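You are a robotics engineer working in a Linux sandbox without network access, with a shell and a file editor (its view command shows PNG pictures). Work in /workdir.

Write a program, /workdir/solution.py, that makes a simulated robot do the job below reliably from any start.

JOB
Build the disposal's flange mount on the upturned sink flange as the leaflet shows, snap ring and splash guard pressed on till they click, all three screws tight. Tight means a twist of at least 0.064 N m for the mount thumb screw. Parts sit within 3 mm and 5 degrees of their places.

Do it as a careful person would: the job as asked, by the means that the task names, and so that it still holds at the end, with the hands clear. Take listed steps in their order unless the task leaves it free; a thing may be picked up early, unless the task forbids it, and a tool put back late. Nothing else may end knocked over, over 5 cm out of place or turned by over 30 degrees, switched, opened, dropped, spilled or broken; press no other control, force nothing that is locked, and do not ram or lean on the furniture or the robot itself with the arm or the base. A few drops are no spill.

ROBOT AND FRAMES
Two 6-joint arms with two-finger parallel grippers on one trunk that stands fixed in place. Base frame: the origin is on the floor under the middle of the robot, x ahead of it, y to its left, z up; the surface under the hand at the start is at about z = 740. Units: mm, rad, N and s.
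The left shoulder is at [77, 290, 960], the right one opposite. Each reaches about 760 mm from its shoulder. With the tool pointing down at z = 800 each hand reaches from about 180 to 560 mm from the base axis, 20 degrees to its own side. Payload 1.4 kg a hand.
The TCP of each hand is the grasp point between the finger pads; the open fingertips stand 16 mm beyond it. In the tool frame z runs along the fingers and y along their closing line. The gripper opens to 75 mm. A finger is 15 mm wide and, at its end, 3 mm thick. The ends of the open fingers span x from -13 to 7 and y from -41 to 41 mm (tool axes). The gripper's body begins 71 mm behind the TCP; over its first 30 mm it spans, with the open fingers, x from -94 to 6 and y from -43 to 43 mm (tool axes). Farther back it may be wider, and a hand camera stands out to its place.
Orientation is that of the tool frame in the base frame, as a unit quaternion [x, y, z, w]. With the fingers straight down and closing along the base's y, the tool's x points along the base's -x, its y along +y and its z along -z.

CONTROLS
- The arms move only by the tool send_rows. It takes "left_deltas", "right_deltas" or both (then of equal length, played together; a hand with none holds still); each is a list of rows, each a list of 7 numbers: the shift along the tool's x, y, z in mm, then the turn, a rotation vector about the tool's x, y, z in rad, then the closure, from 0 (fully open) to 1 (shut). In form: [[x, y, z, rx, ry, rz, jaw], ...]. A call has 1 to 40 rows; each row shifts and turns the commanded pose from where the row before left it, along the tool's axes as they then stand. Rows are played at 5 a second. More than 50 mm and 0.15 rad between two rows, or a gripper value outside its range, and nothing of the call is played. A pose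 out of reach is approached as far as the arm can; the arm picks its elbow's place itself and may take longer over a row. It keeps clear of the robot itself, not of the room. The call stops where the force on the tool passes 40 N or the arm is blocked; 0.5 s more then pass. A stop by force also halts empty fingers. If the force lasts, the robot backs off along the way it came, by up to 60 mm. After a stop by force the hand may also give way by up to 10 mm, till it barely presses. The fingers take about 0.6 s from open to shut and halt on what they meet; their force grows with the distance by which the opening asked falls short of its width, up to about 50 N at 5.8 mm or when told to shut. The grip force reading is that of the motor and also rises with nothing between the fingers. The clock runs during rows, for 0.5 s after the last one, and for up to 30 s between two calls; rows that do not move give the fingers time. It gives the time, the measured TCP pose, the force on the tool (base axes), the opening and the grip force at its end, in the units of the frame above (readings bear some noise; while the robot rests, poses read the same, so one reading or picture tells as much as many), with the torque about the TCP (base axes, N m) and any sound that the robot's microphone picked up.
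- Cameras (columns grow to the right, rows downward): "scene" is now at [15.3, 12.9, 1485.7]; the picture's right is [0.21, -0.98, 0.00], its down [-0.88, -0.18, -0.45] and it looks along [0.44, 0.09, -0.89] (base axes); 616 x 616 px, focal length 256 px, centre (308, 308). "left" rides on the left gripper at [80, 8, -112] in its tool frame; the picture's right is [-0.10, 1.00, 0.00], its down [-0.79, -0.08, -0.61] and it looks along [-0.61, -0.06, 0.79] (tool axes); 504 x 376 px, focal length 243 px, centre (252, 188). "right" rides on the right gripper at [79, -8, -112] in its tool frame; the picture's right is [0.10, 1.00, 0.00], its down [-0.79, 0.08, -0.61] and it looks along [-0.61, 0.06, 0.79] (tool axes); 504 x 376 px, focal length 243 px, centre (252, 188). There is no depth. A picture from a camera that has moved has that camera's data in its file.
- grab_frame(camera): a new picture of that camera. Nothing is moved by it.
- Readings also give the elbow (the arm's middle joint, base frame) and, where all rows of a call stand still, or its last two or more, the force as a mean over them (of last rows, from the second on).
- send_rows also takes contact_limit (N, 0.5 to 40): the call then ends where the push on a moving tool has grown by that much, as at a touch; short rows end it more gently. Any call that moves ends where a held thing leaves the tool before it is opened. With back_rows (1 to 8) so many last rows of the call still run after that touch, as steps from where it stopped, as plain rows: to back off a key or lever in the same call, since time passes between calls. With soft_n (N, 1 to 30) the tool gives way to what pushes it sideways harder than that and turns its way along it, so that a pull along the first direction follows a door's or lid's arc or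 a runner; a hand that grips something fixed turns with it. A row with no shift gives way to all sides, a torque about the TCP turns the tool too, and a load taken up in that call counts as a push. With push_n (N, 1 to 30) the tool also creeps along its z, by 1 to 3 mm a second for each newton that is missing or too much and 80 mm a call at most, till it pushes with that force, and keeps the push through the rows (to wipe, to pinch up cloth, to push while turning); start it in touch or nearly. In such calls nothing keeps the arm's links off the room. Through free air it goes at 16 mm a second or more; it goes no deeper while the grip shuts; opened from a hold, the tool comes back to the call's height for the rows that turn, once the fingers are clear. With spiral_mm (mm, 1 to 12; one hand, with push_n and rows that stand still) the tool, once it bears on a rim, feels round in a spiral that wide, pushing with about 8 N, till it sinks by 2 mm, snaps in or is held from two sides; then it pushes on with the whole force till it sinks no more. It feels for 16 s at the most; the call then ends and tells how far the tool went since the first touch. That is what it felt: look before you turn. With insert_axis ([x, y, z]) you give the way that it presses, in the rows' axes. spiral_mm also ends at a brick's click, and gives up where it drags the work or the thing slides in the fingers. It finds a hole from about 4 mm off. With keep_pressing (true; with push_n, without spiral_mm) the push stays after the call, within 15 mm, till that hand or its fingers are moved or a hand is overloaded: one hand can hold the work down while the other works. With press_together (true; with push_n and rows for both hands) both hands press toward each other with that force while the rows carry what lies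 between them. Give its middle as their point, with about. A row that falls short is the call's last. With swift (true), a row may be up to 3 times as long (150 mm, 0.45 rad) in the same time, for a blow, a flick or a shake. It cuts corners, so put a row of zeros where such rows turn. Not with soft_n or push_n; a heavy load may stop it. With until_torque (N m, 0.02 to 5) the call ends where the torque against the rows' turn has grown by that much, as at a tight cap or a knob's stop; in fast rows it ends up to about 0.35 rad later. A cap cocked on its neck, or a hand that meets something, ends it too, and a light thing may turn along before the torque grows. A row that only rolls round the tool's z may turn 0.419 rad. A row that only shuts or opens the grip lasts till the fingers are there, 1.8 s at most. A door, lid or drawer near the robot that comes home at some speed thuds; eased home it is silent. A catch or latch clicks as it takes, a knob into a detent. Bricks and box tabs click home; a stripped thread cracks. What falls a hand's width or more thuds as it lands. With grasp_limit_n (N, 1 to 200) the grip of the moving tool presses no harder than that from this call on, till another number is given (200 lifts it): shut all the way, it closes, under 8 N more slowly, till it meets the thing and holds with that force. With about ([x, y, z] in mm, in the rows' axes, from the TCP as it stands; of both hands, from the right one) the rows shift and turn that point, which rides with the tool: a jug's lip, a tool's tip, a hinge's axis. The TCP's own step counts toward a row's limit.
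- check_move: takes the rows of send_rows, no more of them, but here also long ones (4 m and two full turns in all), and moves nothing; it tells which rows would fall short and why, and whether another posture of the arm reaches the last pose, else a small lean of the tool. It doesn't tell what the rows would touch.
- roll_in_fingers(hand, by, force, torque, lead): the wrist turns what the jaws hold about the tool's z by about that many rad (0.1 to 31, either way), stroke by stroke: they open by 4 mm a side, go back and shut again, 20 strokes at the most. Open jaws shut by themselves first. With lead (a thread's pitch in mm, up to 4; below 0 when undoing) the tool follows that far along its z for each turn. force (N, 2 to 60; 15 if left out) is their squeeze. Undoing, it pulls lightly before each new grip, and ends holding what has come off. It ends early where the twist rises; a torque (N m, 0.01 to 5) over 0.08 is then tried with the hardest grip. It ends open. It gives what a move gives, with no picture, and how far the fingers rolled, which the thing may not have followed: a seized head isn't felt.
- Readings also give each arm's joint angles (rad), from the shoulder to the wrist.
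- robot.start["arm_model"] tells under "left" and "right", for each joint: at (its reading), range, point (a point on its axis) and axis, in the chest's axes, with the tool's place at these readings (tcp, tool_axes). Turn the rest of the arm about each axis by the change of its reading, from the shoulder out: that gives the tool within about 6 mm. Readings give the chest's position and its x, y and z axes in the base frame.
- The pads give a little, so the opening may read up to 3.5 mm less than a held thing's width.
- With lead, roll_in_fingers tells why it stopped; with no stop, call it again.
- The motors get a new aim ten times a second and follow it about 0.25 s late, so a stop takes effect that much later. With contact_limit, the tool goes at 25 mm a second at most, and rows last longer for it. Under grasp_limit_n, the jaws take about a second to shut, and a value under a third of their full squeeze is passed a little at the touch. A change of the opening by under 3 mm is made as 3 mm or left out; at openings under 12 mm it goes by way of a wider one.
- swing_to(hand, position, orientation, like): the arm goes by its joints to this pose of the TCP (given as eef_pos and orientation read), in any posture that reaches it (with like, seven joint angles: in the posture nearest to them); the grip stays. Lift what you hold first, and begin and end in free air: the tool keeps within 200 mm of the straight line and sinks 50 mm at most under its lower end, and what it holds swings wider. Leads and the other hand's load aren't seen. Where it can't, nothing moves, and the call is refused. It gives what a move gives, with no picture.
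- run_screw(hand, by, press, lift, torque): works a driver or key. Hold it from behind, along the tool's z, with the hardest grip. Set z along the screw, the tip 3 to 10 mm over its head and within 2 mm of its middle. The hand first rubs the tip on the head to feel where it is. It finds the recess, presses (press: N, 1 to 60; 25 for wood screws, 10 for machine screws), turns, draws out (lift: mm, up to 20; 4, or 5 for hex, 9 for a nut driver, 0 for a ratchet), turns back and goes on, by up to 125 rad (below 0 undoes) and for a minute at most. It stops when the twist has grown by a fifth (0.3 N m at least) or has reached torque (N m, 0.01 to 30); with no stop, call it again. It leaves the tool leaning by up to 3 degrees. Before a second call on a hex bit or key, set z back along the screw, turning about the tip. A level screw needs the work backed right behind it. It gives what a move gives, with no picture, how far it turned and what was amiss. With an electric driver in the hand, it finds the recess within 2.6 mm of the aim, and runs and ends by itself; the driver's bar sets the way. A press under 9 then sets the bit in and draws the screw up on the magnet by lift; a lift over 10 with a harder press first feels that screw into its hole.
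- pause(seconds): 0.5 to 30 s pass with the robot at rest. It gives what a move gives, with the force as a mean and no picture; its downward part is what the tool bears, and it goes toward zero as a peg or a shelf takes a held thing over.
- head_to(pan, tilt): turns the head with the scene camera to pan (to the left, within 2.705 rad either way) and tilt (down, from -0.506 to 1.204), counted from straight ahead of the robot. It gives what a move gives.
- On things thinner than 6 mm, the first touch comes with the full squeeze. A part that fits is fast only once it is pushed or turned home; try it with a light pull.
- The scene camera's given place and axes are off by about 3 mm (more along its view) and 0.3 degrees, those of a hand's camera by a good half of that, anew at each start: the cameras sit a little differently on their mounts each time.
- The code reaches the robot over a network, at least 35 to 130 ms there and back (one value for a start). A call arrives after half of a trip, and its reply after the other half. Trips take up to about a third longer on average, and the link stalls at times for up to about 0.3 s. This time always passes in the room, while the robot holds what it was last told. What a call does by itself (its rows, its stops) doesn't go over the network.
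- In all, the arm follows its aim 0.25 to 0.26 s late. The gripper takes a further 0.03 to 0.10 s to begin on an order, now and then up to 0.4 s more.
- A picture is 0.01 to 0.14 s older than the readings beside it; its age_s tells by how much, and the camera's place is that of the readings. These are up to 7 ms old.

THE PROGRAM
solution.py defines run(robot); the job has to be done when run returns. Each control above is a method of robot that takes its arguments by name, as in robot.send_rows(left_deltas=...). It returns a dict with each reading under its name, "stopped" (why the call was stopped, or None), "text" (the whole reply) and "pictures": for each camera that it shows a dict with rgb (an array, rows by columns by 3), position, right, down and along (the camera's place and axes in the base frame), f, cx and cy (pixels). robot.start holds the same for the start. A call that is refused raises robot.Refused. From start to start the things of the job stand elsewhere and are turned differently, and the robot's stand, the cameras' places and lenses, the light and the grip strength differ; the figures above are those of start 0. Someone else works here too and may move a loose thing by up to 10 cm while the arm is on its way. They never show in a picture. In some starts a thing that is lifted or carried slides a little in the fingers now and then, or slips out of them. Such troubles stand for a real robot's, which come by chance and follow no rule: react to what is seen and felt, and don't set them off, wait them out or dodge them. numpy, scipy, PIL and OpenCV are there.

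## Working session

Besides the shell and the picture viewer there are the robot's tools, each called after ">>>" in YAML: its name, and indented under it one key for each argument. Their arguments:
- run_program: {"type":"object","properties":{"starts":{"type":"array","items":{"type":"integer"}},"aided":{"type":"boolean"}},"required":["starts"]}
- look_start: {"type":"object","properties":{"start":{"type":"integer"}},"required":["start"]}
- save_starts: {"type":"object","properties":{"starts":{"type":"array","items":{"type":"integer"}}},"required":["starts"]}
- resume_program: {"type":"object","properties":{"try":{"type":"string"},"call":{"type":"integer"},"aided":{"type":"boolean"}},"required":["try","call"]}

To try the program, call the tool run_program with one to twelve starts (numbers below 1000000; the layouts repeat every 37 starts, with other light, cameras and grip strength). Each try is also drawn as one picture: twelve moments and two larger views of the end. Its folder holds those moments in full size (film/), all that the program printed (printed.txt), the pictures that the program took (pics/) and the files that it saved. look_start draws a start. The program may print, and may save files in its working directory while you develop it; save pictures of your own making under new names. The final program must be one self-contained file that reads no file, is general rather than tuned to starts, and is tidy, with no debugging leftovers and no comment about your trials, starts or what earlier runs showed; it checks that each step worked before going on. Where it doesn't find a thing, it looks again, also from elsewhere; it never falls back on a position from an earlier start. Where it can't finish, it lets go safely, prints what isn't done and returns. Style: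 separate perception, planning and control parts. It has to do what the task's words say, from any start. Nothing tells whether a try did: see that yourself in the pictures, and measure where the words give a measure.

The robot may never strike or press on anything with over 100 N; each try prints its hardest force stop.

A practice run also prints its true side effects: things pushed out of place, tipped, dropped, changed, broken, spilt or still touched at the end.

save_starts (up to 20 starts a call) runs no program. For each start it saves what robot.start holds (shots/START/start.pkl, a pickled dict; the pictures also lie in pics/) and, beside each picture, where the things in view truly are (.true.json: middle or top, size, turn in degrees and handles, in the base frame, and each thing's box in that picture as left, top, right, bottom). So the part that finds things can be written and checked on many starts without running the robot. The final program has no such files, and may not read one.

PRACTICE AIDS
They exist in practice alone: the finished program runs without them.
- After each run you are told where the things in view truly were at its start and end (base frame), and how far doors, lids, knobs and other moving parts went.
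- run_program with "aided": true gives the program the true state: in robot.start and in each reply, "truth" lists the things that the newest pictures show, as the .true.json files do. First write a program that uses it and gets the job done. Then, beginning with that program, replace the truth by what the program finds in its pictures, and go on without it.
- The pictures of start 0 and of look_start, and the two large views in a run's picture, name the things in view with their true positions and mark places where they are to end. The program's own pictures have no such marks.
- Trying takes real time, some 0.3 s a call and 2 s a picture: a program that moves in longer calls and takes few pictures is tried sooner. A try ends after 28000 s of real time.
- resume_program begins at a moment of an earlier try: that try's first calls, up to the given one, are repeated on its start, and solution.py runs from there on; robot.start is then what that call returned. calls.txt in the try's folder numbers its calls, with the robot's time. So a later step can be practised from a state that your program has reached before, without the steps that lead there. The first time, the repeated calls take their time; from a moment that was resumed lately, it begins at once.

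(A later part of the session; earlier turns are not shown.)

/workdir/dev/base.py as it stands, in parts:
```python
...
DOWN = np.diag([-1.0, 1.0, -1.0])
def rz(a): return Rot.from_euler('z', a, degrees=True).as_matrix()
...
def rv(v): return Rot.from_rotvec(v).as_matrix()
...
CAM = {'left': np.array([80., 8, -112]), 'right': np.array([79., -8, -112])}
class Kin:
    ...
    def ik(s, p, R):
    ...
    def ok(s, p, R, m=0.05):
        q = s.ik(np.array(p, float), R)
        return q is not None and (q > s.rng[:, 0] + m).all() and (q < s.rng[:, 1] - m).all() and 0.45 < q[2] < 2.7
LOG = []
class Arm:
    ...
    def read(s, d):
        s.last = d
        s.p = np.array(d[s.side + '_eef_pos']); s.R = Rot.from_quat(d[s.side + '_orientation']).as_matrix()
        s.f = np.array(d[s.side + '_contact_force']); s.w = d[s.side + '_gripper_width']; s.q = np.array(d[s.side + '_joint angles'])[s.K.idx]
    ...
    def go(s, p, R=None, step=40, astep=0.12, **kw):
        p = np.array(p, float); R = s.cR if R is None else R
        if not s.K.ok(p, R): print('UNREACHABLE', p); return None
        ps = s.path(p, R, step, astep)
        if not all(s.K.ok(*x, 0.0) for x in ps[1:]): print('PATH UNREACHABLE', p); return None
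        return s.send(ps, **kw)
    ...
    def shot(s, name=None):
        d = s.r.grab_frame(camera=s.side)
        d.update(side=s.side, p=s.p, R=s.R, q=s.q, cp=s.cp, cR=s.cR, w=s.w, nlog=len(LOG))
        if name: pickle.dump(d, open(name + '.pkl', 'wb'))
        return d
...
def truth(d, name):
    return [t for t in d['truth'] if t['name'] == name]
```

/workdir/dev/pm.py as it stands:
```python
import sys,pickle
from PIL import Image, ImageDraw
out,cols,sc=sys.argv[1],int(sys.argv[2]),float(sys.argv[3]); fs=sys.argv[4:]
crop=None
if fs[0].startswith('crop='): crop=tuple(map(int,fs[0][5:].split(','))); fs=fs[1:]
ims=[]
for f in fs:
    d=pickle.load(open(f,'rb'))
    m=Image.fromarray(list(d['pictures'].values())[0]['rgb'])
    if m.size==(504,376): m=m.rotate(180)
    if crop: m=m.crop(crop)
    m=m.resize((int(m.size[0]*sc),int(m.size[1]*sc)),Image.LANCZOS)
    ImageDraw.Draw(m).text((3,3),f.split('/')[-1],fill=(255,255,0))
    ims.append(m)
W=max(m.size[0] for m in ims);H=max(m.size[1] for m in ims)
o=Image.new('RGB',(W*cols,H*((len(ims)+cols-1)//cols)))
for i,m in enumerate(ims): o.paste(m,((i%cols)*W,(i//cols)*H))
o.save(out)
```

View /workdir/m.png

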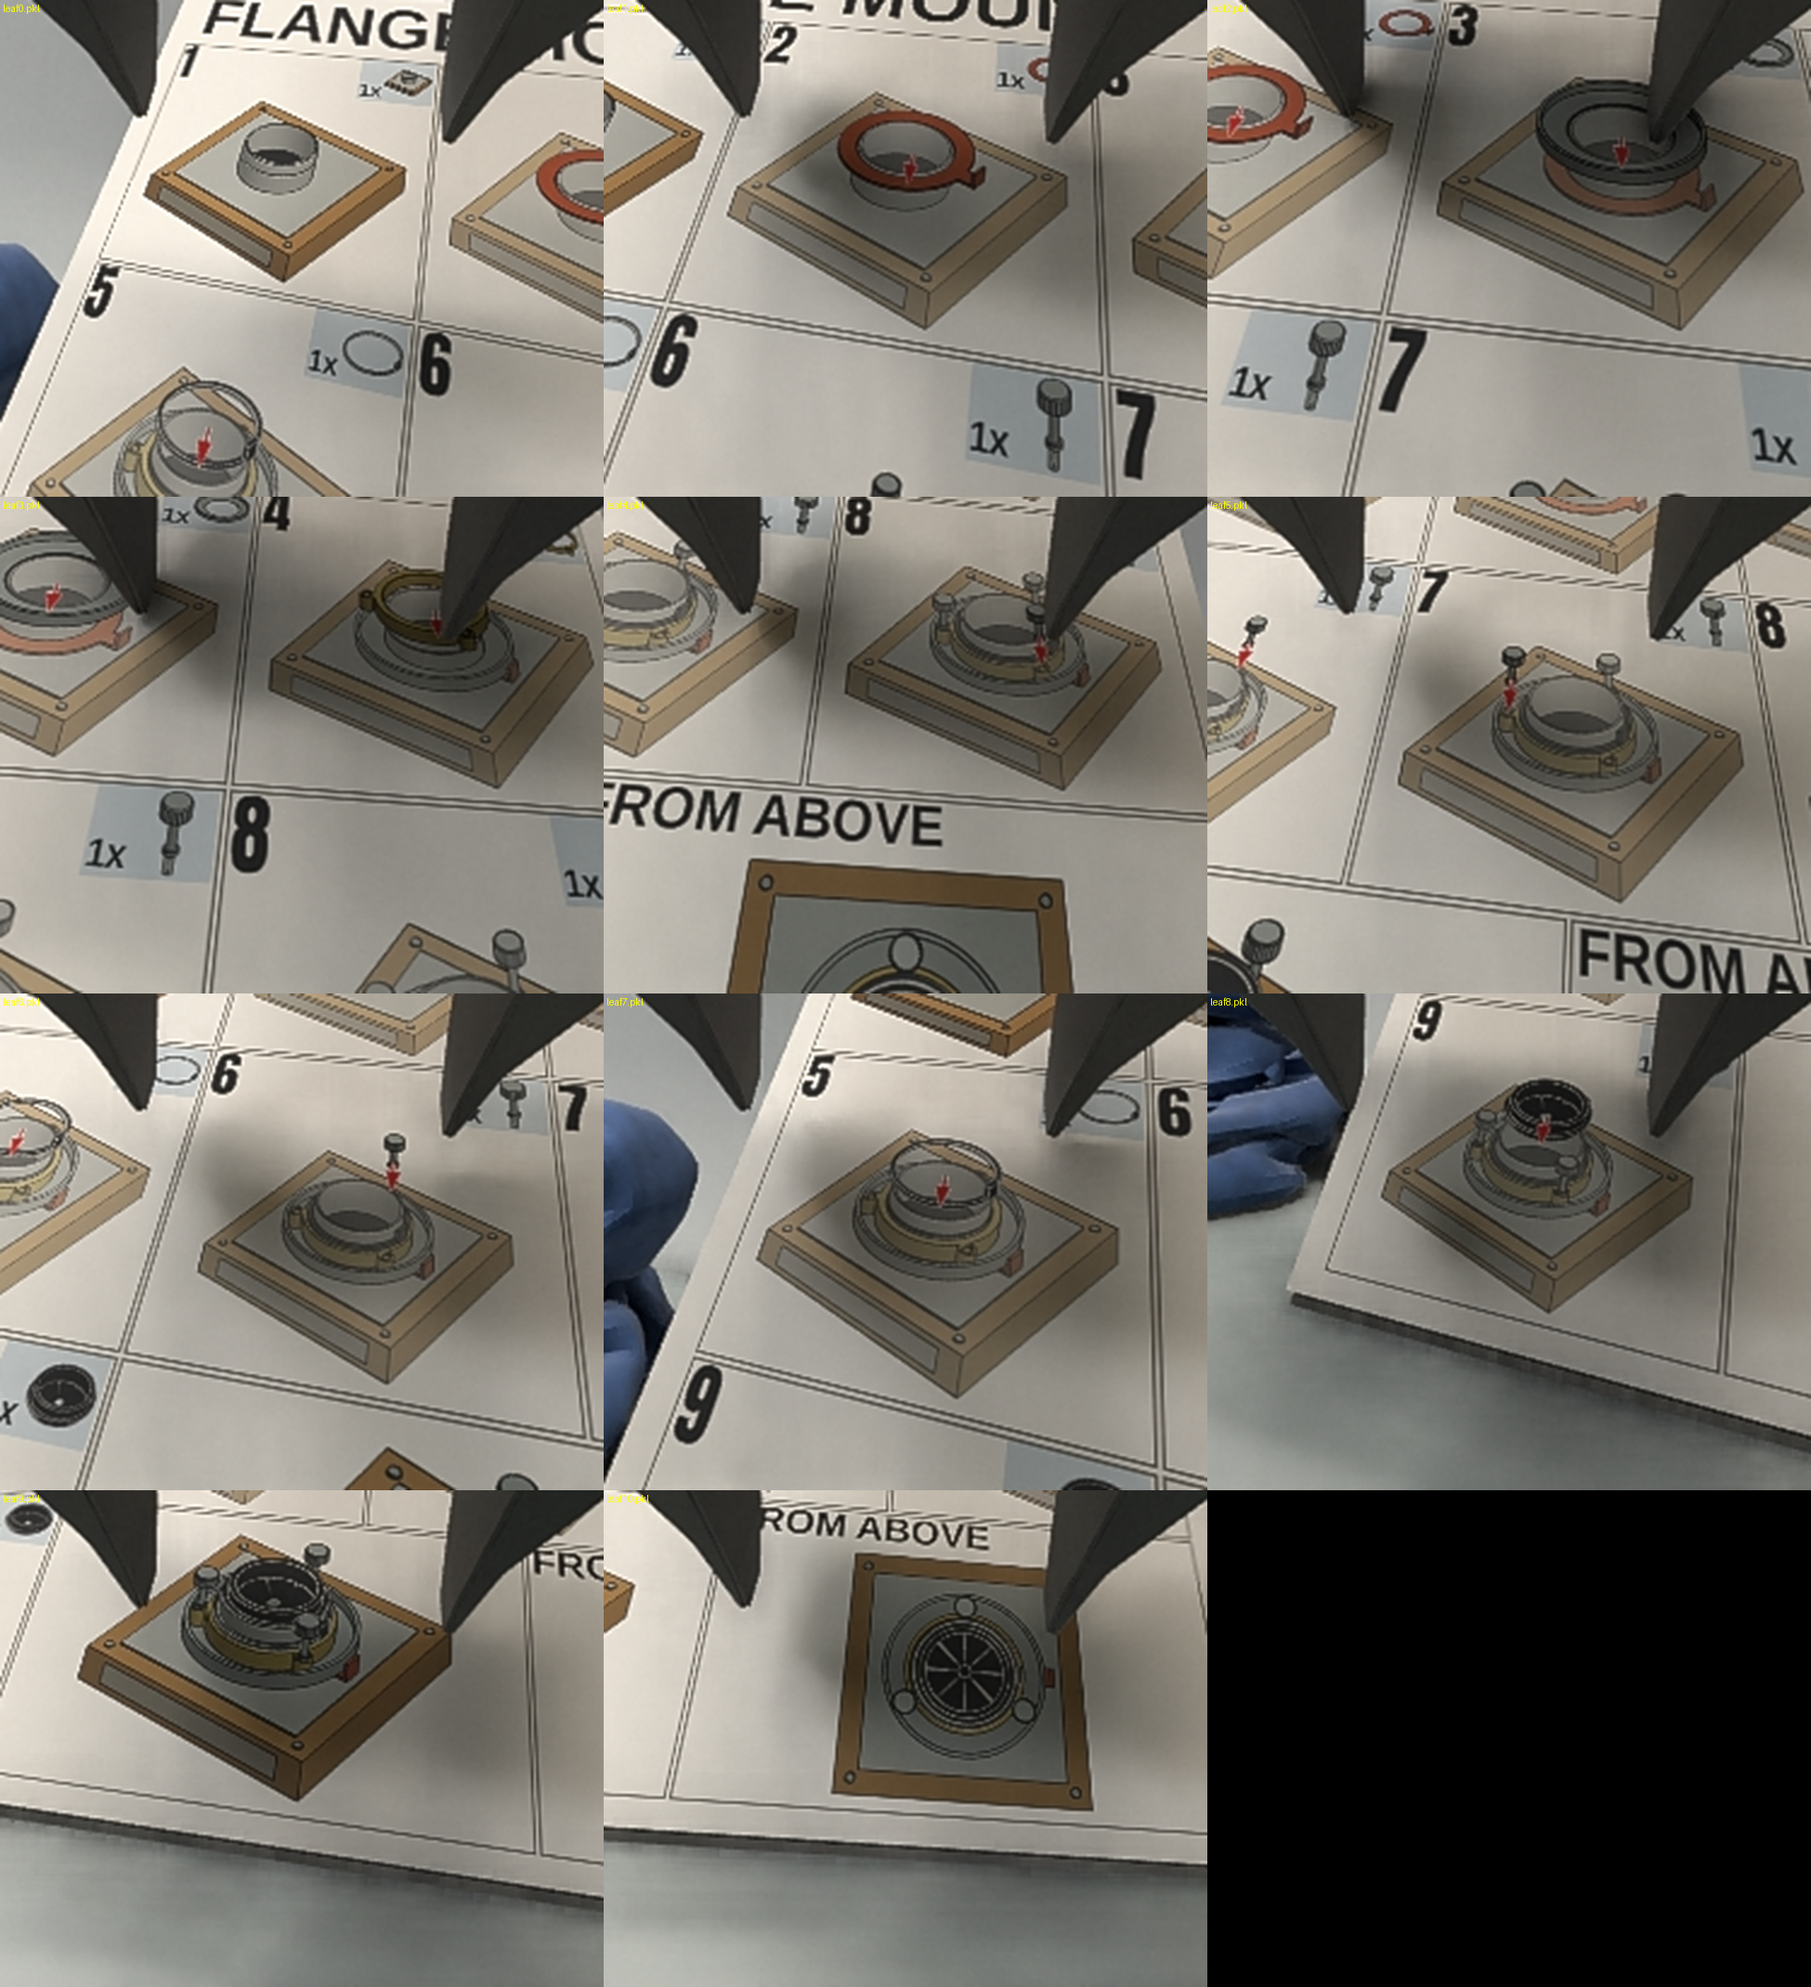

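View /workdir/m2.png

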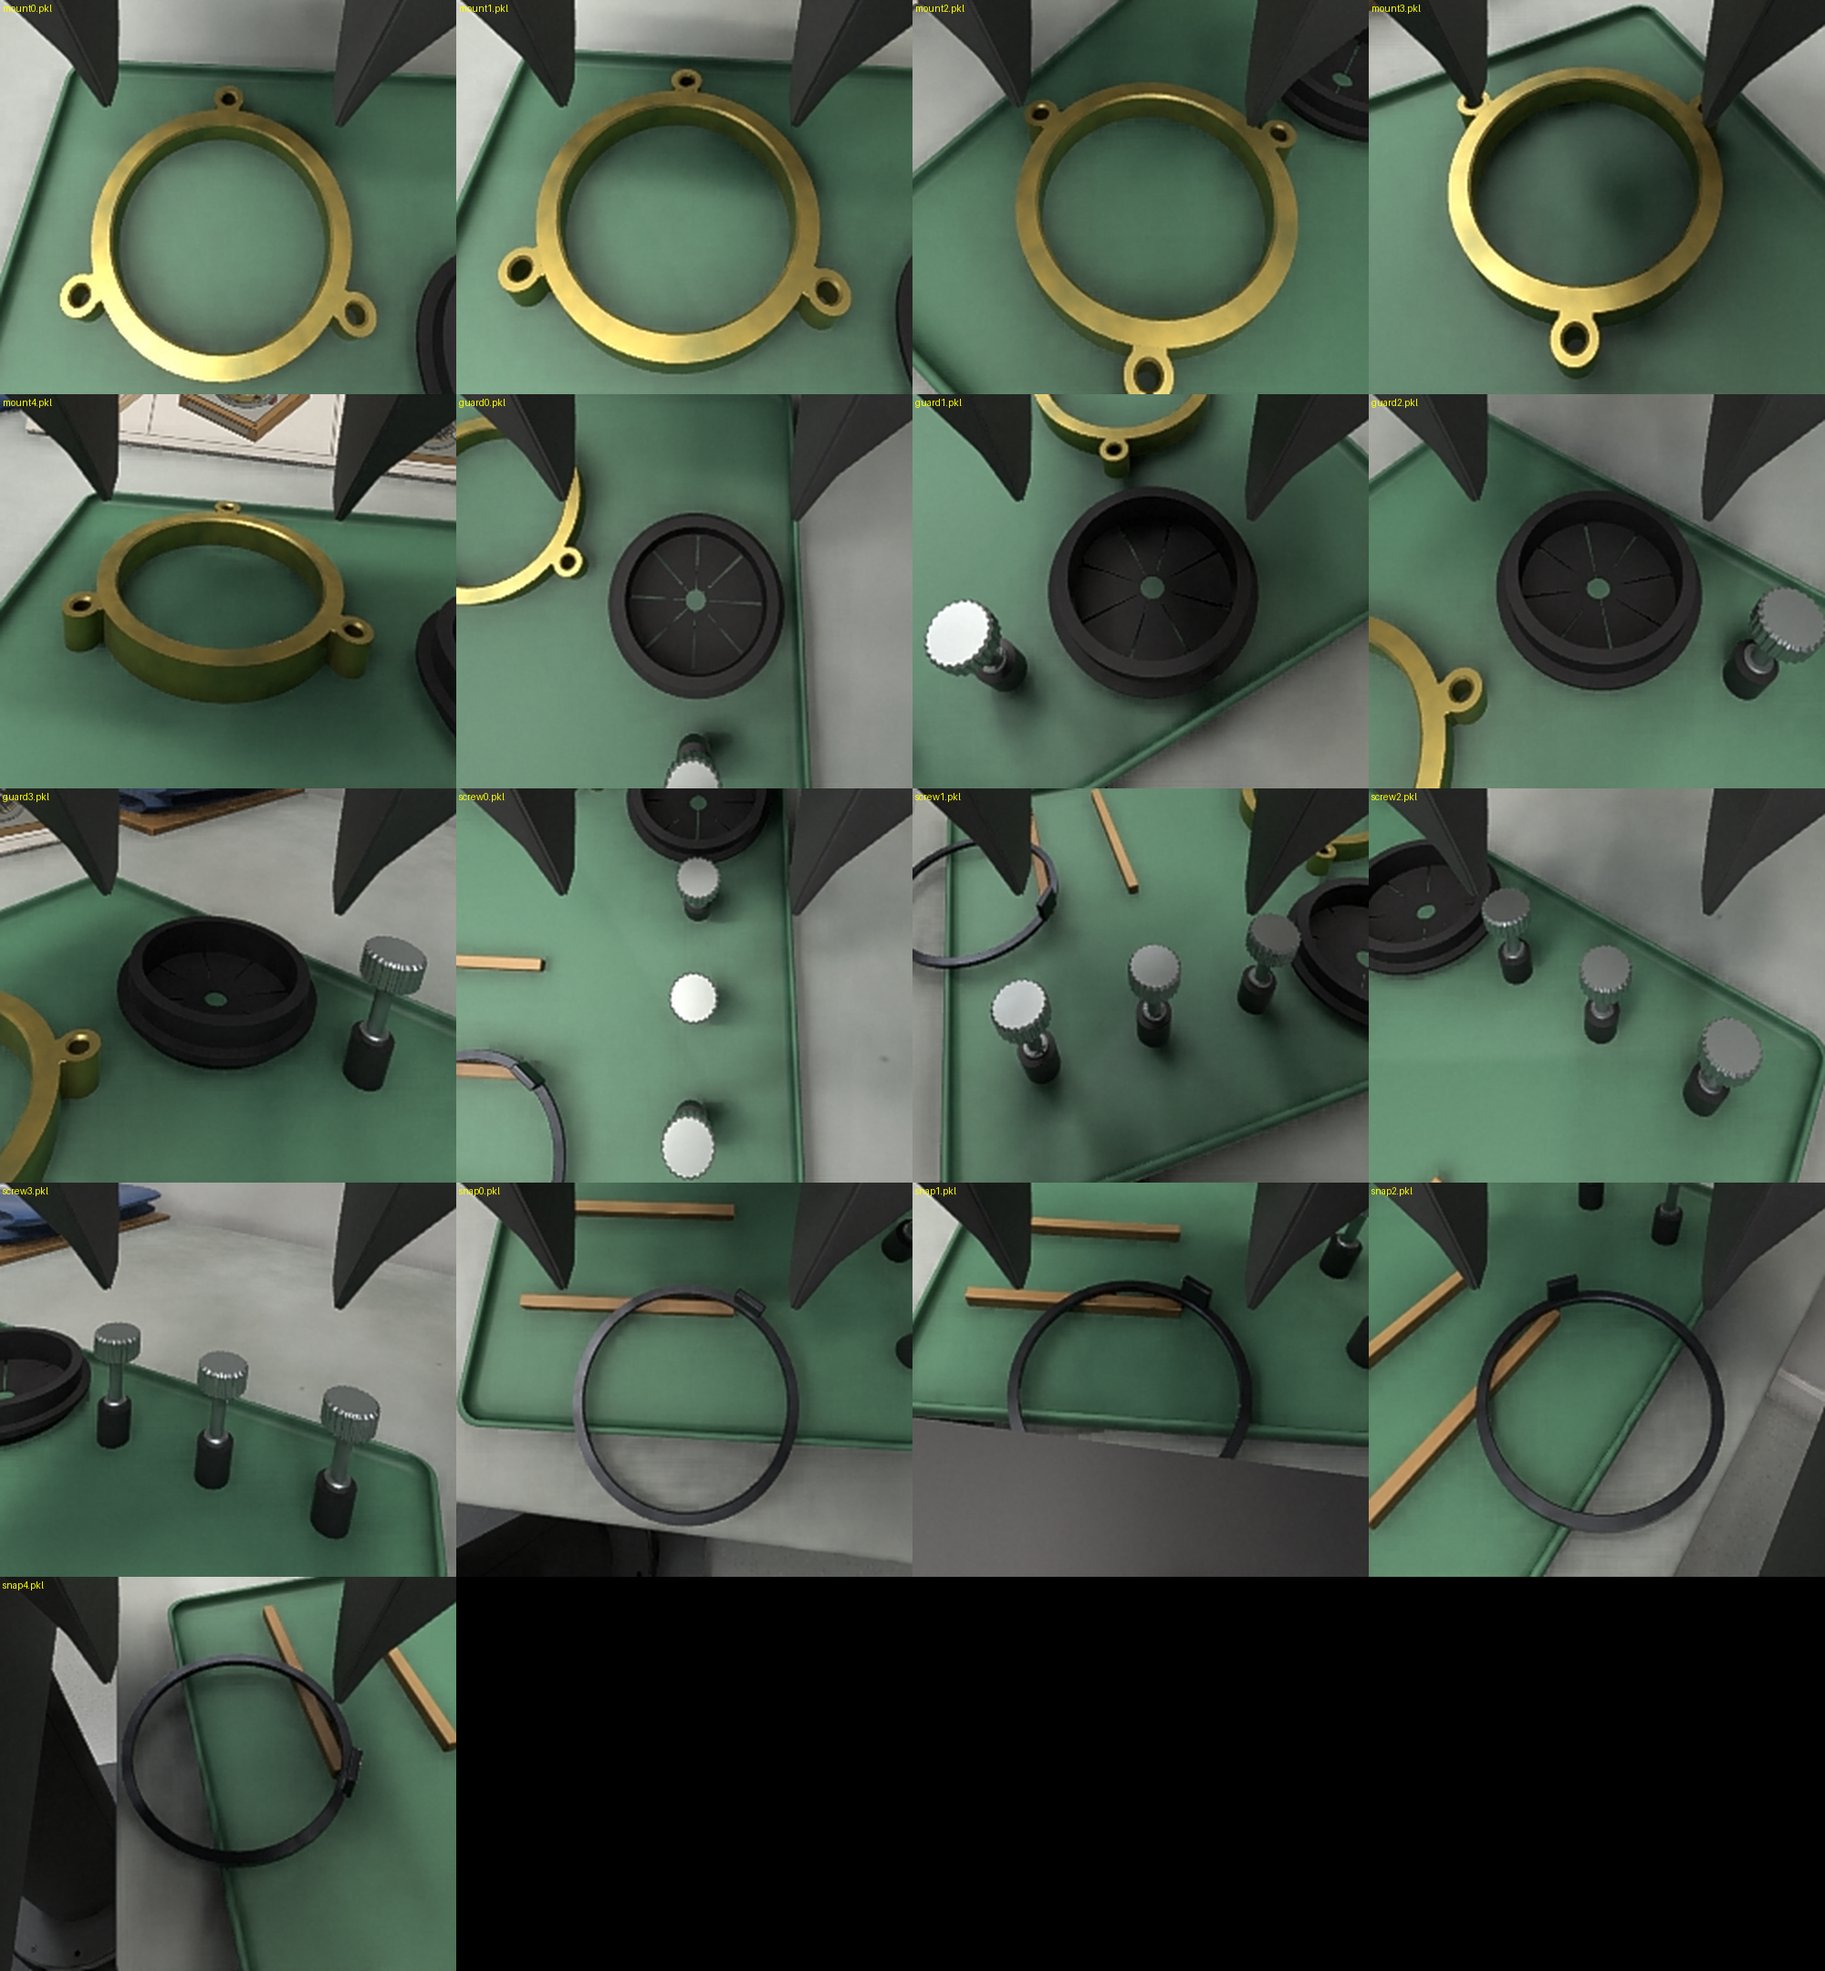

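```bash
cd /workdir; cat > dev/e3.py <<'E'
def run(robot):
    L, R = Arm(robot, 'left'), Arm(robot, 'right')
    rng = np.random.default_rng(int(robot.start['left_eef_pos'][0]))
    c = np.array(truth(robot.start, 'upturned sink flange')[0]['centre'])
    pickle.dump(robot.start, open('start.pkl', 'wb'))
    for A, B, s in ((L, R, -1), (R, L, 1)):
        B.go([300, 330 * s, 980], DOWN, verbose=False)
        poses = []
        while len(poses) < 30:
            yaw = rng.uniform(-120, 120) + 35 * s
            Rt = rv(np.r_[rng.normal(0, 0.3, 2), 0] + rz(35 * s) @ [0, -0.2, 0]) @ rz(yaw) @ DOWN
            a, b = np.radians(rng.uniform(14, 26)), np.radians(rng.uniform(-15, 15))
            ray = Rt @ np.array([-np.sin(a), np.sin(b), np.cos(a)])
            p = c - rng.uniform(230, 360) * ray - Rt @ CAM[A.side]
            cam = p + Rt @ CAM[A.side]
            if p[2] > 865 and p[0] > 230 and cam[0] > 200 and cam[2] > 920 and -ray[2] > 0.6 and -Rt[2, 2] > 0.7 and A.K.ok(p, Rt, 0.12): poses.append((p, Rt))
        poses.sort(key=lambda x: A.K.ik(*x)[5] + rng.normal(0, 0.4))
        for k, (p, Rt) in enumerate(poses):
            if A.go(p, Rt, hold=1):
                d = A.shot('%s%02d' % (A.side, k))
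                t = truth(d, 'upturned sink flange')
                if t: c = np.array(t[0]['centre'])
        A.go([330, -330 * s, 900], DOWN)
        for j in (0.25, 0.5, 0.75, 1.0, 0.0):
            A.go(A.cp, jaw=j, hold=3, verbose=False); A.shot('jaw_%s%03d' % (A.side, j * 100))
    pickle.dump(LOG, open('log.pkl', 'wb'))
E
cat dev/base.py dev/e3.py > solution.py
```

```text
(no output)
```

>>> run_program:
  starts: [7,17,36]
  aided: true

```text
start 7: the program ran to its end; ended at 145 s after 144 calls; force stops 0; side effects: none; picture: runs/007_start7/film.png
truly, at the start (base frame, mm): upturned sink flange middle [368.0, 29.0, 777.0], turned -78.0 degrees; fiber gasket middle [227.0, 335.0, 760.0], turned 81.0 degrees; backup ring middle [439.0, 296.0, 750.0], turned -92.0 degrees; mounting ring middle [462.0, -207.0, 752.0], turned -89.0 degrees; snap ring middle [329.0, -178.0, 756.0], turned 177.0 degrees; mount thumb screw middle [252.0, -327.0, 773.0], turned -89.0 degrees; mount thumb screw middle [302.0, -326.0, 773.0], turned -89.0 degrees; mount thumb screw middle [352.0, -324.0, 773.0], turned -89.0 degrees; splash guard middle [416.0, -321.0, 754.0], turned -89.0 degrees; backup ring tray middle [364.0, 298.0, 746.0], turned -92.0 degrees; mounting ring tray middle [375.0, -249.0, 751.0], turned -89.0 degrees
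truly, at the end (base frame, mm): upturned sink flange middle [368.0, 29.0, 777.0], turned -78.0 degrees; fiber gasket middle [227.0, 335.0, 760.0], turned 81.0 degrees; backup ring middle [439.0, 296.0, 750.0], turned -92.0 degrees; mounting ring middle [462.0, -207.0, 752.0], turned -89.0 degrees; snap ring middle [329.0, -178.0, 756.0], turned 177.0 degrees; mount thumb screw middle [252.0, -327.0, 773.0], turned -89.0 degrees; mount thumb screw middle [302.0, -326.0, 773.0], turned -89.0 degrees; mount thumb screw middle [352.0, -324.0, 773.0], turned -89.0 degrees; splash guard middle [416.0, -321.0, 754.0], turned -89.0 degrees; mounting ring tray middle [375.0, -249.0, 751.0], turned -89.0 degrees; backup ring tray middle [364.0, 298.0, 746.0], turned -92.0 degrees; flange mount leaflet middle [753.0, -206.0, 873.0], turned -101.0 degrees
] err [-1.46 -3.03  2.91] rot [0.45 0.07 0.16] f [-0.6 -0.8 -1.2] w 75.0 q [0.76 0.56 1.35 0.98 1.41 0.49] dq [ -6. -18.  19.  -2.  -9.  -6.] t 114.4
right cmd [316.09  30.07 936.78] err [-0.99 -1.97  3.02] rot [0.81 0.14 0.44] f [-1.  -1.8 -0.8] w 75.0 q [0.92 0.69 1.05 1.36 1.75 0.68] dq [ -4. -24.  28. -15. -11. -12.] t 116.1
right cmd [308.35 -89.74 973.17] err [ 1.85  0.24 -2.37] rot [-0.47  0.27 -0.05] f [ 0.3  0.  -0.6] w 75.0 q [0.53 0.24 1.62 1.18 1.36 0.53] dq [-1. 13. -8.  3.  6.  0.] t 117.7
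right cmd [314.82 -61.64 963.82] err [ 0.28  0.34 -2.92] rot [-0.56  0.18  0.25] f [1.3 0.2 0.7] w 75.0 q [0.45 0.   2.07 0.61 1.11 0.95] dq [ 3. 11. -5.  6.  5. -5.] t 119.5
right cmd [361.36 -56.36 946.55] err [-2.46 -0.14 -1.25] rot [-0.3  -0.78  0.78] f [-1.5 -0.1 -0.4] w 75.0 q [0.35 0.38 1.71 1.   1.01 1.44] dq [  5. -10.  13. -10.   8. -13.] t 121.9
right cmd [335.61 -24.21 951.56] err [ 0.59 -0.09 -3.36] rot [-0.25  0.71  0.24] f [ 1.3 -0.8 -0.5] w 75.0 q [0.6  0.05 2.06 0.6  1.39 1.88] dq [-5. 14. -6.  7. -7. -8.] t 123.6
right cmd [318.1  -95.86 948.97] err [-2.2  -0.44 -0.97] rot [-0.2  -0.22 -0.37] f [-0.6  0.2 -0.4] w 75.0 q [0.31 0.13 1.98 0.91 1.07 1.21] dq [  2. -15.  18.  -9.   6.   9.] t 125.2
right cmd [371.24 -45.72 868.9 ] err [-0.94 -0.48 -0.2 ] rot [ 0.68 -0.19 -0.5 ] f [-1.4 -0.8  0.2] w 75.0 q [0.44 0.66 1.51 0.98 1.16 0.89] dq [ -5. -14.  27. -22.  -9.   4.] t 126.8
right cmd [374.78  48.24 902.64] err [-0.38 -0.74  1.96] rot [ 0.82 -0.08  0.42] f [-0.8 -1.8  0.3] w 75.0 q [0.76 0.82 0.96 1.36 1.62 1.63] dq [ -4. -17.  25. -18. -10. -14.] t 128.8
right cmd [393.75  34.92 928.48] err [-0.45  0.68 -6.08] rot [-0.69  0.66  0.47] f [2.7 1.1 1.3] w 75.0 q [0.71 0.73 1.06 1.28 1.61 1.68] dq [  0.  21. -13.   8.   1.  -8.] t 130.0
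right cmd [347.99  44.27 912.2 ] err [ 3.21 -0.87 -2.  ] rot [ 0.08 -0.27 -0.22] f [ 0.4 -0.2 -0.5] w 75.0 q [0.73 0.73 1.13 1.31 1.45 1.69] dq [ -5.   1.   6. -11.   4.  -1.] t 131.2
right cmd [409.33  -4.43 885.62] err [ 2.17  0.83 -7.02] rot [-0.92  0.72 -0.35] f [1.7 0.7 0. ] w 75.0 q [0.5  0.65 1.46 0.86 1.27 1.44] dq [  2.  27. -23.  11.  10.   6.] t 132.6
right cmd [330.37  36.84 886.73] err [-0.27 -0.04 -3.93] rot [-0.39  0.77  0.37] f [ 0.7  0.6 -0.6] w 75.0 q [0.84 0.4  1.76 0.7  1.69 1.68] dq [-3. 13. -6.  5. -9. -7.] t 134.2
right cmd [ 330. -330.  900.] err [-1.6  1.4 -0.9] rot [ 0.34 -0.23 -0.23] f [-1.2  0.3 -1.2] w 75.0 q [-0.09  0.2   1.93  1.01  1.57 -0.09] dq [ 0. -8. 12. -8. -5.  3.] t 136.8

start 17: the program ran to its end; ended at 155 s after 144 calls; force stops 0; side effects: none; picture: runs/007_start17/film.png
truly, at the start (base frame, mm): upturned sink flange middle [432.0, 2.0, 777.0], turned -84.0 degrees; fiber gasket middle [298.0, 297.0, 760.0], turned 144.0 degrees; backup ring middle [485.0, 312.0, 750.0], turned -16.0 degrees; mounting ring middle [511.0, -235.0, 752.0], turned -85.0 degrees; snap ring middle [333.0, -190.0, 759.0], turned 174.0 degrees; mount thumb screw middle [308.0, -367.0, 773.0], turned -85.0 degrees; mount thumb screw middle [358.0, -363.0, 773.0], turned -85.0 degrees; mount thumb screw middle [407.0, -359.0, 773.0], turned -85.0 degrees; splash guard middle [472.0, -352.0, 754.0], turned -85.0 degrees; mounting ring tray middle [426.0, -282.0, 751.0], turned -85.0 degrees; backup ring tray middle [411.0, 268.0, 746.0], turned -91.0 degrees
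truly, at the end (base frame, mm): upturned sink flange middle [432.0, 2.0, 777.0], turned -84.0 degrees; fiber gasket middle [298.0, 297.0, 760.0], turned 144.0 degrees; backup ring middle [485.0, 312.0, 750.0], turned -16.0 degrees; mounting ring middle [511.0, -235.0, 752.0], turned -85.0 degrees; snap ring middle [333.0, -190.0, 759.0], turned 174.0 degrees; mount thumb screw middle [308.0, -367.0, 773.0], turned -85.0 degrees; mount thumb screw middle [358.0, -363.0, 773.0], turned -85.0 degrees; mount thumb screw middle [407.0, -359.0, 773.0], turned -85.0 degrees; splash guard middle [472.0, -352.0, 754.0], turned -85.0 degrees; mounting ring tray middle [426.0, -282.0, 751.0], turned -85.0 degrees; backup ring tray middle [411.0, 268.0, 746.0], turned -91.0 degrees
rr [-0.86 -0.75  2.59] rot [-0.35 -0.83 -0.15] f [-2.  -0.5 -1.1] w 75.0 q [0.23 0.58 1.47 0.89 1.05 0.06] dq [  3. -18.  17. -11.   9.   4.] t 119.8
right cmd [385.42  36.75 933.85] err [-1.72  0.25  4.85] rot [ 0.82 -0.06  0.35] f [-1.9 -2.2 -1.3] w 75.0 q [0.78 0.7  1.03 1.22 1.73 1.11] dq [ -0. -18.  12.  -6. -11.  -5.] t 122.0
right cmd [354.83   1.97 925.47] err [-0.43  0.13 -4.77] rot [-0.18  0.99 -0.61] f [0.8 2.5 0.2] w 75.0 q [0.92 0.56 1.36 1.01 1.93 0.25] dq [ -3.  19. -12.  11. -10.  10.] t 124.6
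right cmd [401.6  -25.02 914.6 ] err [0.7  0.12 3.4 ] rot [-0.1  -0.71  0.47] f [-0.9 -0.8 -0.6] w 75.0 q [0.71 0.78 0.98 1.31 1.81 0.67] dq [ 3. -9.  1. -3.  8. -6.] t 126.7
right cmd [422.96 -43.49 898.32] err [-0.06 -0.41 -6.32] rot [-0.88  0.4   0.42] f [1.5 0.9 0.3] w 75.0 q [0.4  0.59 1.51 0.82 1.2  1.  ] dq [  3.  20. -11.   8.  10.  -7.] t 129.1
right cmd [437.41   1.85 904.52] err [-0.31 -1.25  3.08] rot [-0.16 -0.81  0.44] f [-1.1 -0.7 -0.1] w 75.0 q [0.47 0.63 1.4  0.8  1.2  1.19] dq [  0. -13.   6.  -1.   8.  -9.] t 130.3
right cmd [418.96 -35.65 933.25] err [-1.46  2.75 -1.45] rot [-0.09  1.16 -0.17] f [ 0.6  0.8 -0.3] w 75.0 q [0.43 0.38 1.71 0.61 1.22 1.15] dq [  6.  12. -14.  16.  -4.  13.] t 131.5
right cmd [406.9   25.7  955.41] err [-0.5  -0.    5.09] rot [ 0.84 -0.2  -0.19] f [-2.6 -1.3 -0.7] w 75.0 q [0.68 0.67 1.02 1.16 1.54 0.82] dq [ -2. -17.  12.  -8.  -7.   3.] t 133.5
right cmd [453.51 -45.43 870.96] err [2.09 1.73 6.64] rot [-0.43 -1.21  0.34] f [-0.1  0.5  0.9] w 75.0 q [0.26 0.74 1.54 0.71 0.83 1.55] dq [  5. -12. -13.  10.  11.  -2.] t 136.8
right cmd [486.47   8.97 902.67] err [0.43 0.93 5.43] rot [ 0.7  -0.78  0.23] f [-2.2 -1.4 -1. ] w 75.0 q [0.52 0.87 0.91 1.19 1.49 1.82] dq [  1. -18.  16. -16.  -4.  -4.] t 138.8
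right cmd [386.32   3.3  883.61] err [-0.32  0.2  -5.01] rot [-0.23  0.9  -0.42] f [ 1.5  2.2 -0.6] w 75.0 q [0.72 0.48 1.64 0.78 1.76 1.68] dq [-1. 17. -8.  6. -6.  8.] t 140.4
right cmd [ 406.86  -41.93 1004.01] err [ 1.74  0.03 -1.31] rot [-0.56 -0.32 -0.48] f [-0.5 -0.4 -0.5] w 75.0 q [0.47 0.41 1.31 1.18 1.4  1.49] dq [ 3.  3. -3. -3. 12.  8.] t 142.1
right cmd [420.73 -19.82 933.49] err [1.07 0.02 4.01] rot [ 0.62 -0.41 -0.46] f [-3.1 -2.5 -1.3] w 75.0 q [0.53 0.76 0.97 1.38 1.48 1.43] dq [ -3. -12.   5.  -7.  -5.   6.] t 143.5
right cmd [ 330. -330.  900.] err [ 0.3  2.5 -1.6] rot [ 0.34  0.57 -0.11] f [2.5 0.1 0.1] w 75.0 q [-0.09  0.22  1.91  1.02  1.56 -0.09] dq [ 5. 11. -7.  6. -7.  7.] t 145.9

start 36: the program ran to its end; ended at 159 s after 144 calls; force stops 0; side effects: none; picture: runs/007_start36/film.png
truly, at the start (base frame, mm): upturned sink flange middle [384.0, 33.0, 777.0], turned 166.0 degrees; fiber gasket middle [273.0, 306.0, 760.0], turned 3.0 degrees; backup ring middle [486.0, 317.0, 750.0], turned -85.0 degrees; mounting ring middle [475.0, -256.0, 752.0], turned -97.0 degrees; snap ring middle [273.0, -260.0, 756.0], turned 156.0 degrees; mount thumb screw middle [250.0, -347.0, 773.0], turned -97.0 degrees; mount thumb screw middle [300.0, -352.0, 773.0], turned -97.0 degrees; mount thumb screw middle [349.0, -358.0, 773.0], turned -97.0 degrees; splash guard middle [414.0, -363.0, 754.0], turned -97.0 degrees; backup ring tray middle [411.0, 311.0, 746.0], turned -85.0 degrees; mounting ring tray middle [383.0, -286.0, 751.0], turned -97.0 degrees
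truly, at the end (base frame, mm): upturned sink flange middle [384.0, 33.0, 777.0], turned 166.0 degrees; fiber gasket middle [273.0, 306.0, 760.0], turned 3.0 degrees; backup ring middle [486.0, 317.0, 750.0], turned -85.0 degrees; mounting ring middle [475.0, -256.0, 752.0], turned -97.0 degrees; snap ring middle [273.0, -260.0, 756.0], turned 156.0 degrees; mount thumb screw middle [250.0, -347.0, 773.0], turned -97.0 degrees; mount thumb screw middle [300.0, -352.0, 773.0], turned -97.0 degrees; mount thumb screw middle [349.0, -358.0, 773.0], turned -97.0 degrees; splash guard middle [414.0, -363.0, 754.0], turned -97.0 degrees; mounting ring tray middle [383.0, -286.0, 751.0], turned -97.0 degrees; backup ring tray middle [411.0, 311.0, 746.0], turned -85.0 degrees; flange mount leaflet middle [723.0, -204.0, 873.0], turned -81.0 degrees
rr [-2.51 -0.86  3.81] rot [-0.13 -0.27  0.5 ] f [-0.9 -0.8 -0.7] w 75.0 q [0.86 0.49 1.47 0.92 1.82 1.85] dq [  4. -12.   6.   4.   3.  -6.] t 126.7
right cmd [368.   -70.75 935.13] err [ 0.2  -0.25 -0.03] rot [-0.11 -0.48 -0.57] f [-1.2 -0.5 -1.2] w 75.0 q [0.44 0.48 1.46 1.12 1.27 0.66] dq [  1.  -9.   9. -10.   7.  10.] t 129.2
right cmd [379.55  18.48 937.16] err [ 1.75 -2.38 -3.76] rot [-0.97  0.47 -0.12] f [2.2 0.1 0.4] w 75.0 q [0.55 0.45 1.6  0.74 1.19 1.21] dq [ -4.  15. -14.  16.   9.  -5.] t 130.8
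right cmd [347.95 -21.29 879.46] err [ 0.15 -1.21 -3.36] rot [-0.07  1.06 -0.47] f [ 0.6  0.9 -0.4] w 75.0 q [0.73 0.38 1.78 0.7  1.72 1.03] dq [ -8.  14.  -6.  10. -10.   5.] t 132.8
right cmd [408.9   39.32 921.42] err [-1.5  -0.82  2.48] rot [-0.31 -0.88  0.32] f [-1.5 -2.4  0. ] w 75.0 q [0.56 0.63 1.36 0.86 1.19 1.31] dq [  3. -13.   9.  -3.  11.  -6.] t 134.9
right cmd [362.24 -46.78 989.47] err [2.26 1.38 1.53] rot [-0.38  0.45 -0.4 ] f [0.8 1.3 0.4] w 75.0 q [0.42 0.08 1.91 0.62 1.14 1.28] dq [  3.  13. -23.  16.   5.   8.] t 136.4
right cmd [308.99 -55.01 914.29] err [ 0.91 -0.19  1.91] rot [0.26 0.38 0.22] f [ 1.5  0.4 -0.1] w 75.0 q [0.54 0.07 2.11 0.62 1.34 1.34] dq [ -7.   6. -13.  13. -11.  -7.] t 137.8
right cmd [348.42 -22.77 942.17] err [ 1.08 -2.43  3.03] rot [ 0.08 -0.29 -0.72] f [-2.3 -1.1 -0.9] w 75.0 q [0.56 0.63 1.2  1.36 1.32 0.99] dq [ -7. -12.   6.  -1.   1.   6.] t 139.6
right cmd [311.11 -15.86 960.48] err [ 1.29  0.46 -0.48] rot [-0.    0.53  0.26] f [0.8 0.9 0.4] w 75.0 q [0.69 0.43 1.4  1.27 1.47 1.15] dq [ -4.  12. -13.   8.  -6.  -7.] t 140.9
right cmd [425.98 -57.7  953.05] err [-0.58  0.5   3.65] rot [-0.73 -0.87  0.53] f [-0.2  0.8  1.3] w 75.0 q [0.25 0.47 1.64 0.77 0.83 1.32] dq [ 4. -9. -9. 13. 14. -9.] t 143.1
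right cmd [338.14 -25.42 914.33] err [ 0.66 -0.08 -1.43] rot [-0.6   0.86  0.3 ] f [1.  0.3 0.8] w 75.0 q [0.6  0.03 2.31 0.16 1.41 1.58] dq [ -3.  14. -21.  24.  -3.  -6.] t 145.0
right cmd [339.66 -64.69 920.11] err [-1.26 -0.41 -0.91] rot [-0.21 -0.16 -0.21] f [-0.5  0.3 -0.3] w 75.0 q [0.36 0.2  2.05 0.61 1.04 1.29] dq [ 2. -7. 11. -8.  5.  4.] t 146.6
right cmd [375.9  -11.83 936.35] err [-0.9  -2.27  2.05] rot [0.65 0.04 0.18] f [-1.8 -1.1 -1.2] w 75.0 q [0.54 0.57 1.32 1.23 1.33 1.51] dq [ -8. -11.  14.  -7. -11. -11.] t 148.2
right cmd [ 330. -330.  900.] err [-1.   3.5 -1.5] rot [ 0.34  0.92 -0.34] f [0.9 0.  0.3] w 75.0 q [-0.09  0.22  1.91  1.03  1.57 -0.08] dq [ 8. 12. -5.  9. -4. 13.] t 150.7
```

```bash
cd /workdir; cat > dev/viz.py <<'E'
import cv2, pickle, numpy as np
from PIL import Image
def load(f):
    d = pickle.load(open(f, 'rb')); d['pic'] = list(d['pictures'].values())[0]; return d
def campose(p):
    R = np.c_[p['right'], p['down'], p['along']]; U, _, V = np.linalg.svd(R); return U @ V, np.array(p['position'], float)
def proj(R, t, X, f=243.1, c=(252, 188)):
    Y = (X - t) @ R; return Y[:, :2] / Y[:, 2:] * f + c
def draw(rgb, pts, sc=2, col=(255, 0, 255), im=None):
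    if im is None: im = cv2.resize(rgb, None, fx=sc, fy=sc, interpolation=cv2.INTER_CUBIC)
    for u, v in pts:
        if abs(u) < 2000 and abs(v) < 2000: cv2.circle(im, (int((u * sc - .5) * 16), int((v * sc - .5) * 16)), 12, col, -1, cv2.LINE_AA, 4)
    return im
def sheet(ims, cols, out='m.png', rot=True):
    H = max(m.shape[0] for m in ims); W = max(m.shape[1] for m in ims)
    o = np.zeros((H * ((len(ims) + cols - 1) // cols), W * cols, 3), np.uint8)
    for i, m in enumerate(ims):
        m = m[::-1, ::-1] if rot else m
        o[(i // cols) * H:(i // cols) * H + m.shape[0], (i % cols) * W:(i % cols) * W + m.shape[1]] = m
    Image.fromarray(o).save(out)
E
cat > dev/t.py <<'E'
exec(open('dev/base.py').read()); exec(open('dev/viz.py').read())
ims=[]
for run,side in (('7','left'),('17','right'),('36','left')):
  for k in (0,8,15,28):
    d=load(f'runs/007_start{run}/{side}{k:02d}.pkl'); t=truth(d,'upturned sink flange')[0]
    a=np.linspace(0,2*np.pi,40); s=np.linspace(-100,100,20)
    X=np.vstack([np.c_[42*np.cos(a),42*np.sin(a),74+0*a]]+[np.c_[s,100+0*s,28+0*s]@rz(90*i).T for i in range(4)])
    X=X@rz(t['yaw']).T+[*t['centre'][:2],740]
    ims.append(draw(d['pic']['rgb'],proj(*campose(d['pic']),X),1))
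sheet(ims,4)
E
python3 dev/t.py; python3 dev/pm.py m2.png 5 0.8 runs/007_start17/jaw*.pkl
```

```text
(no output)
```

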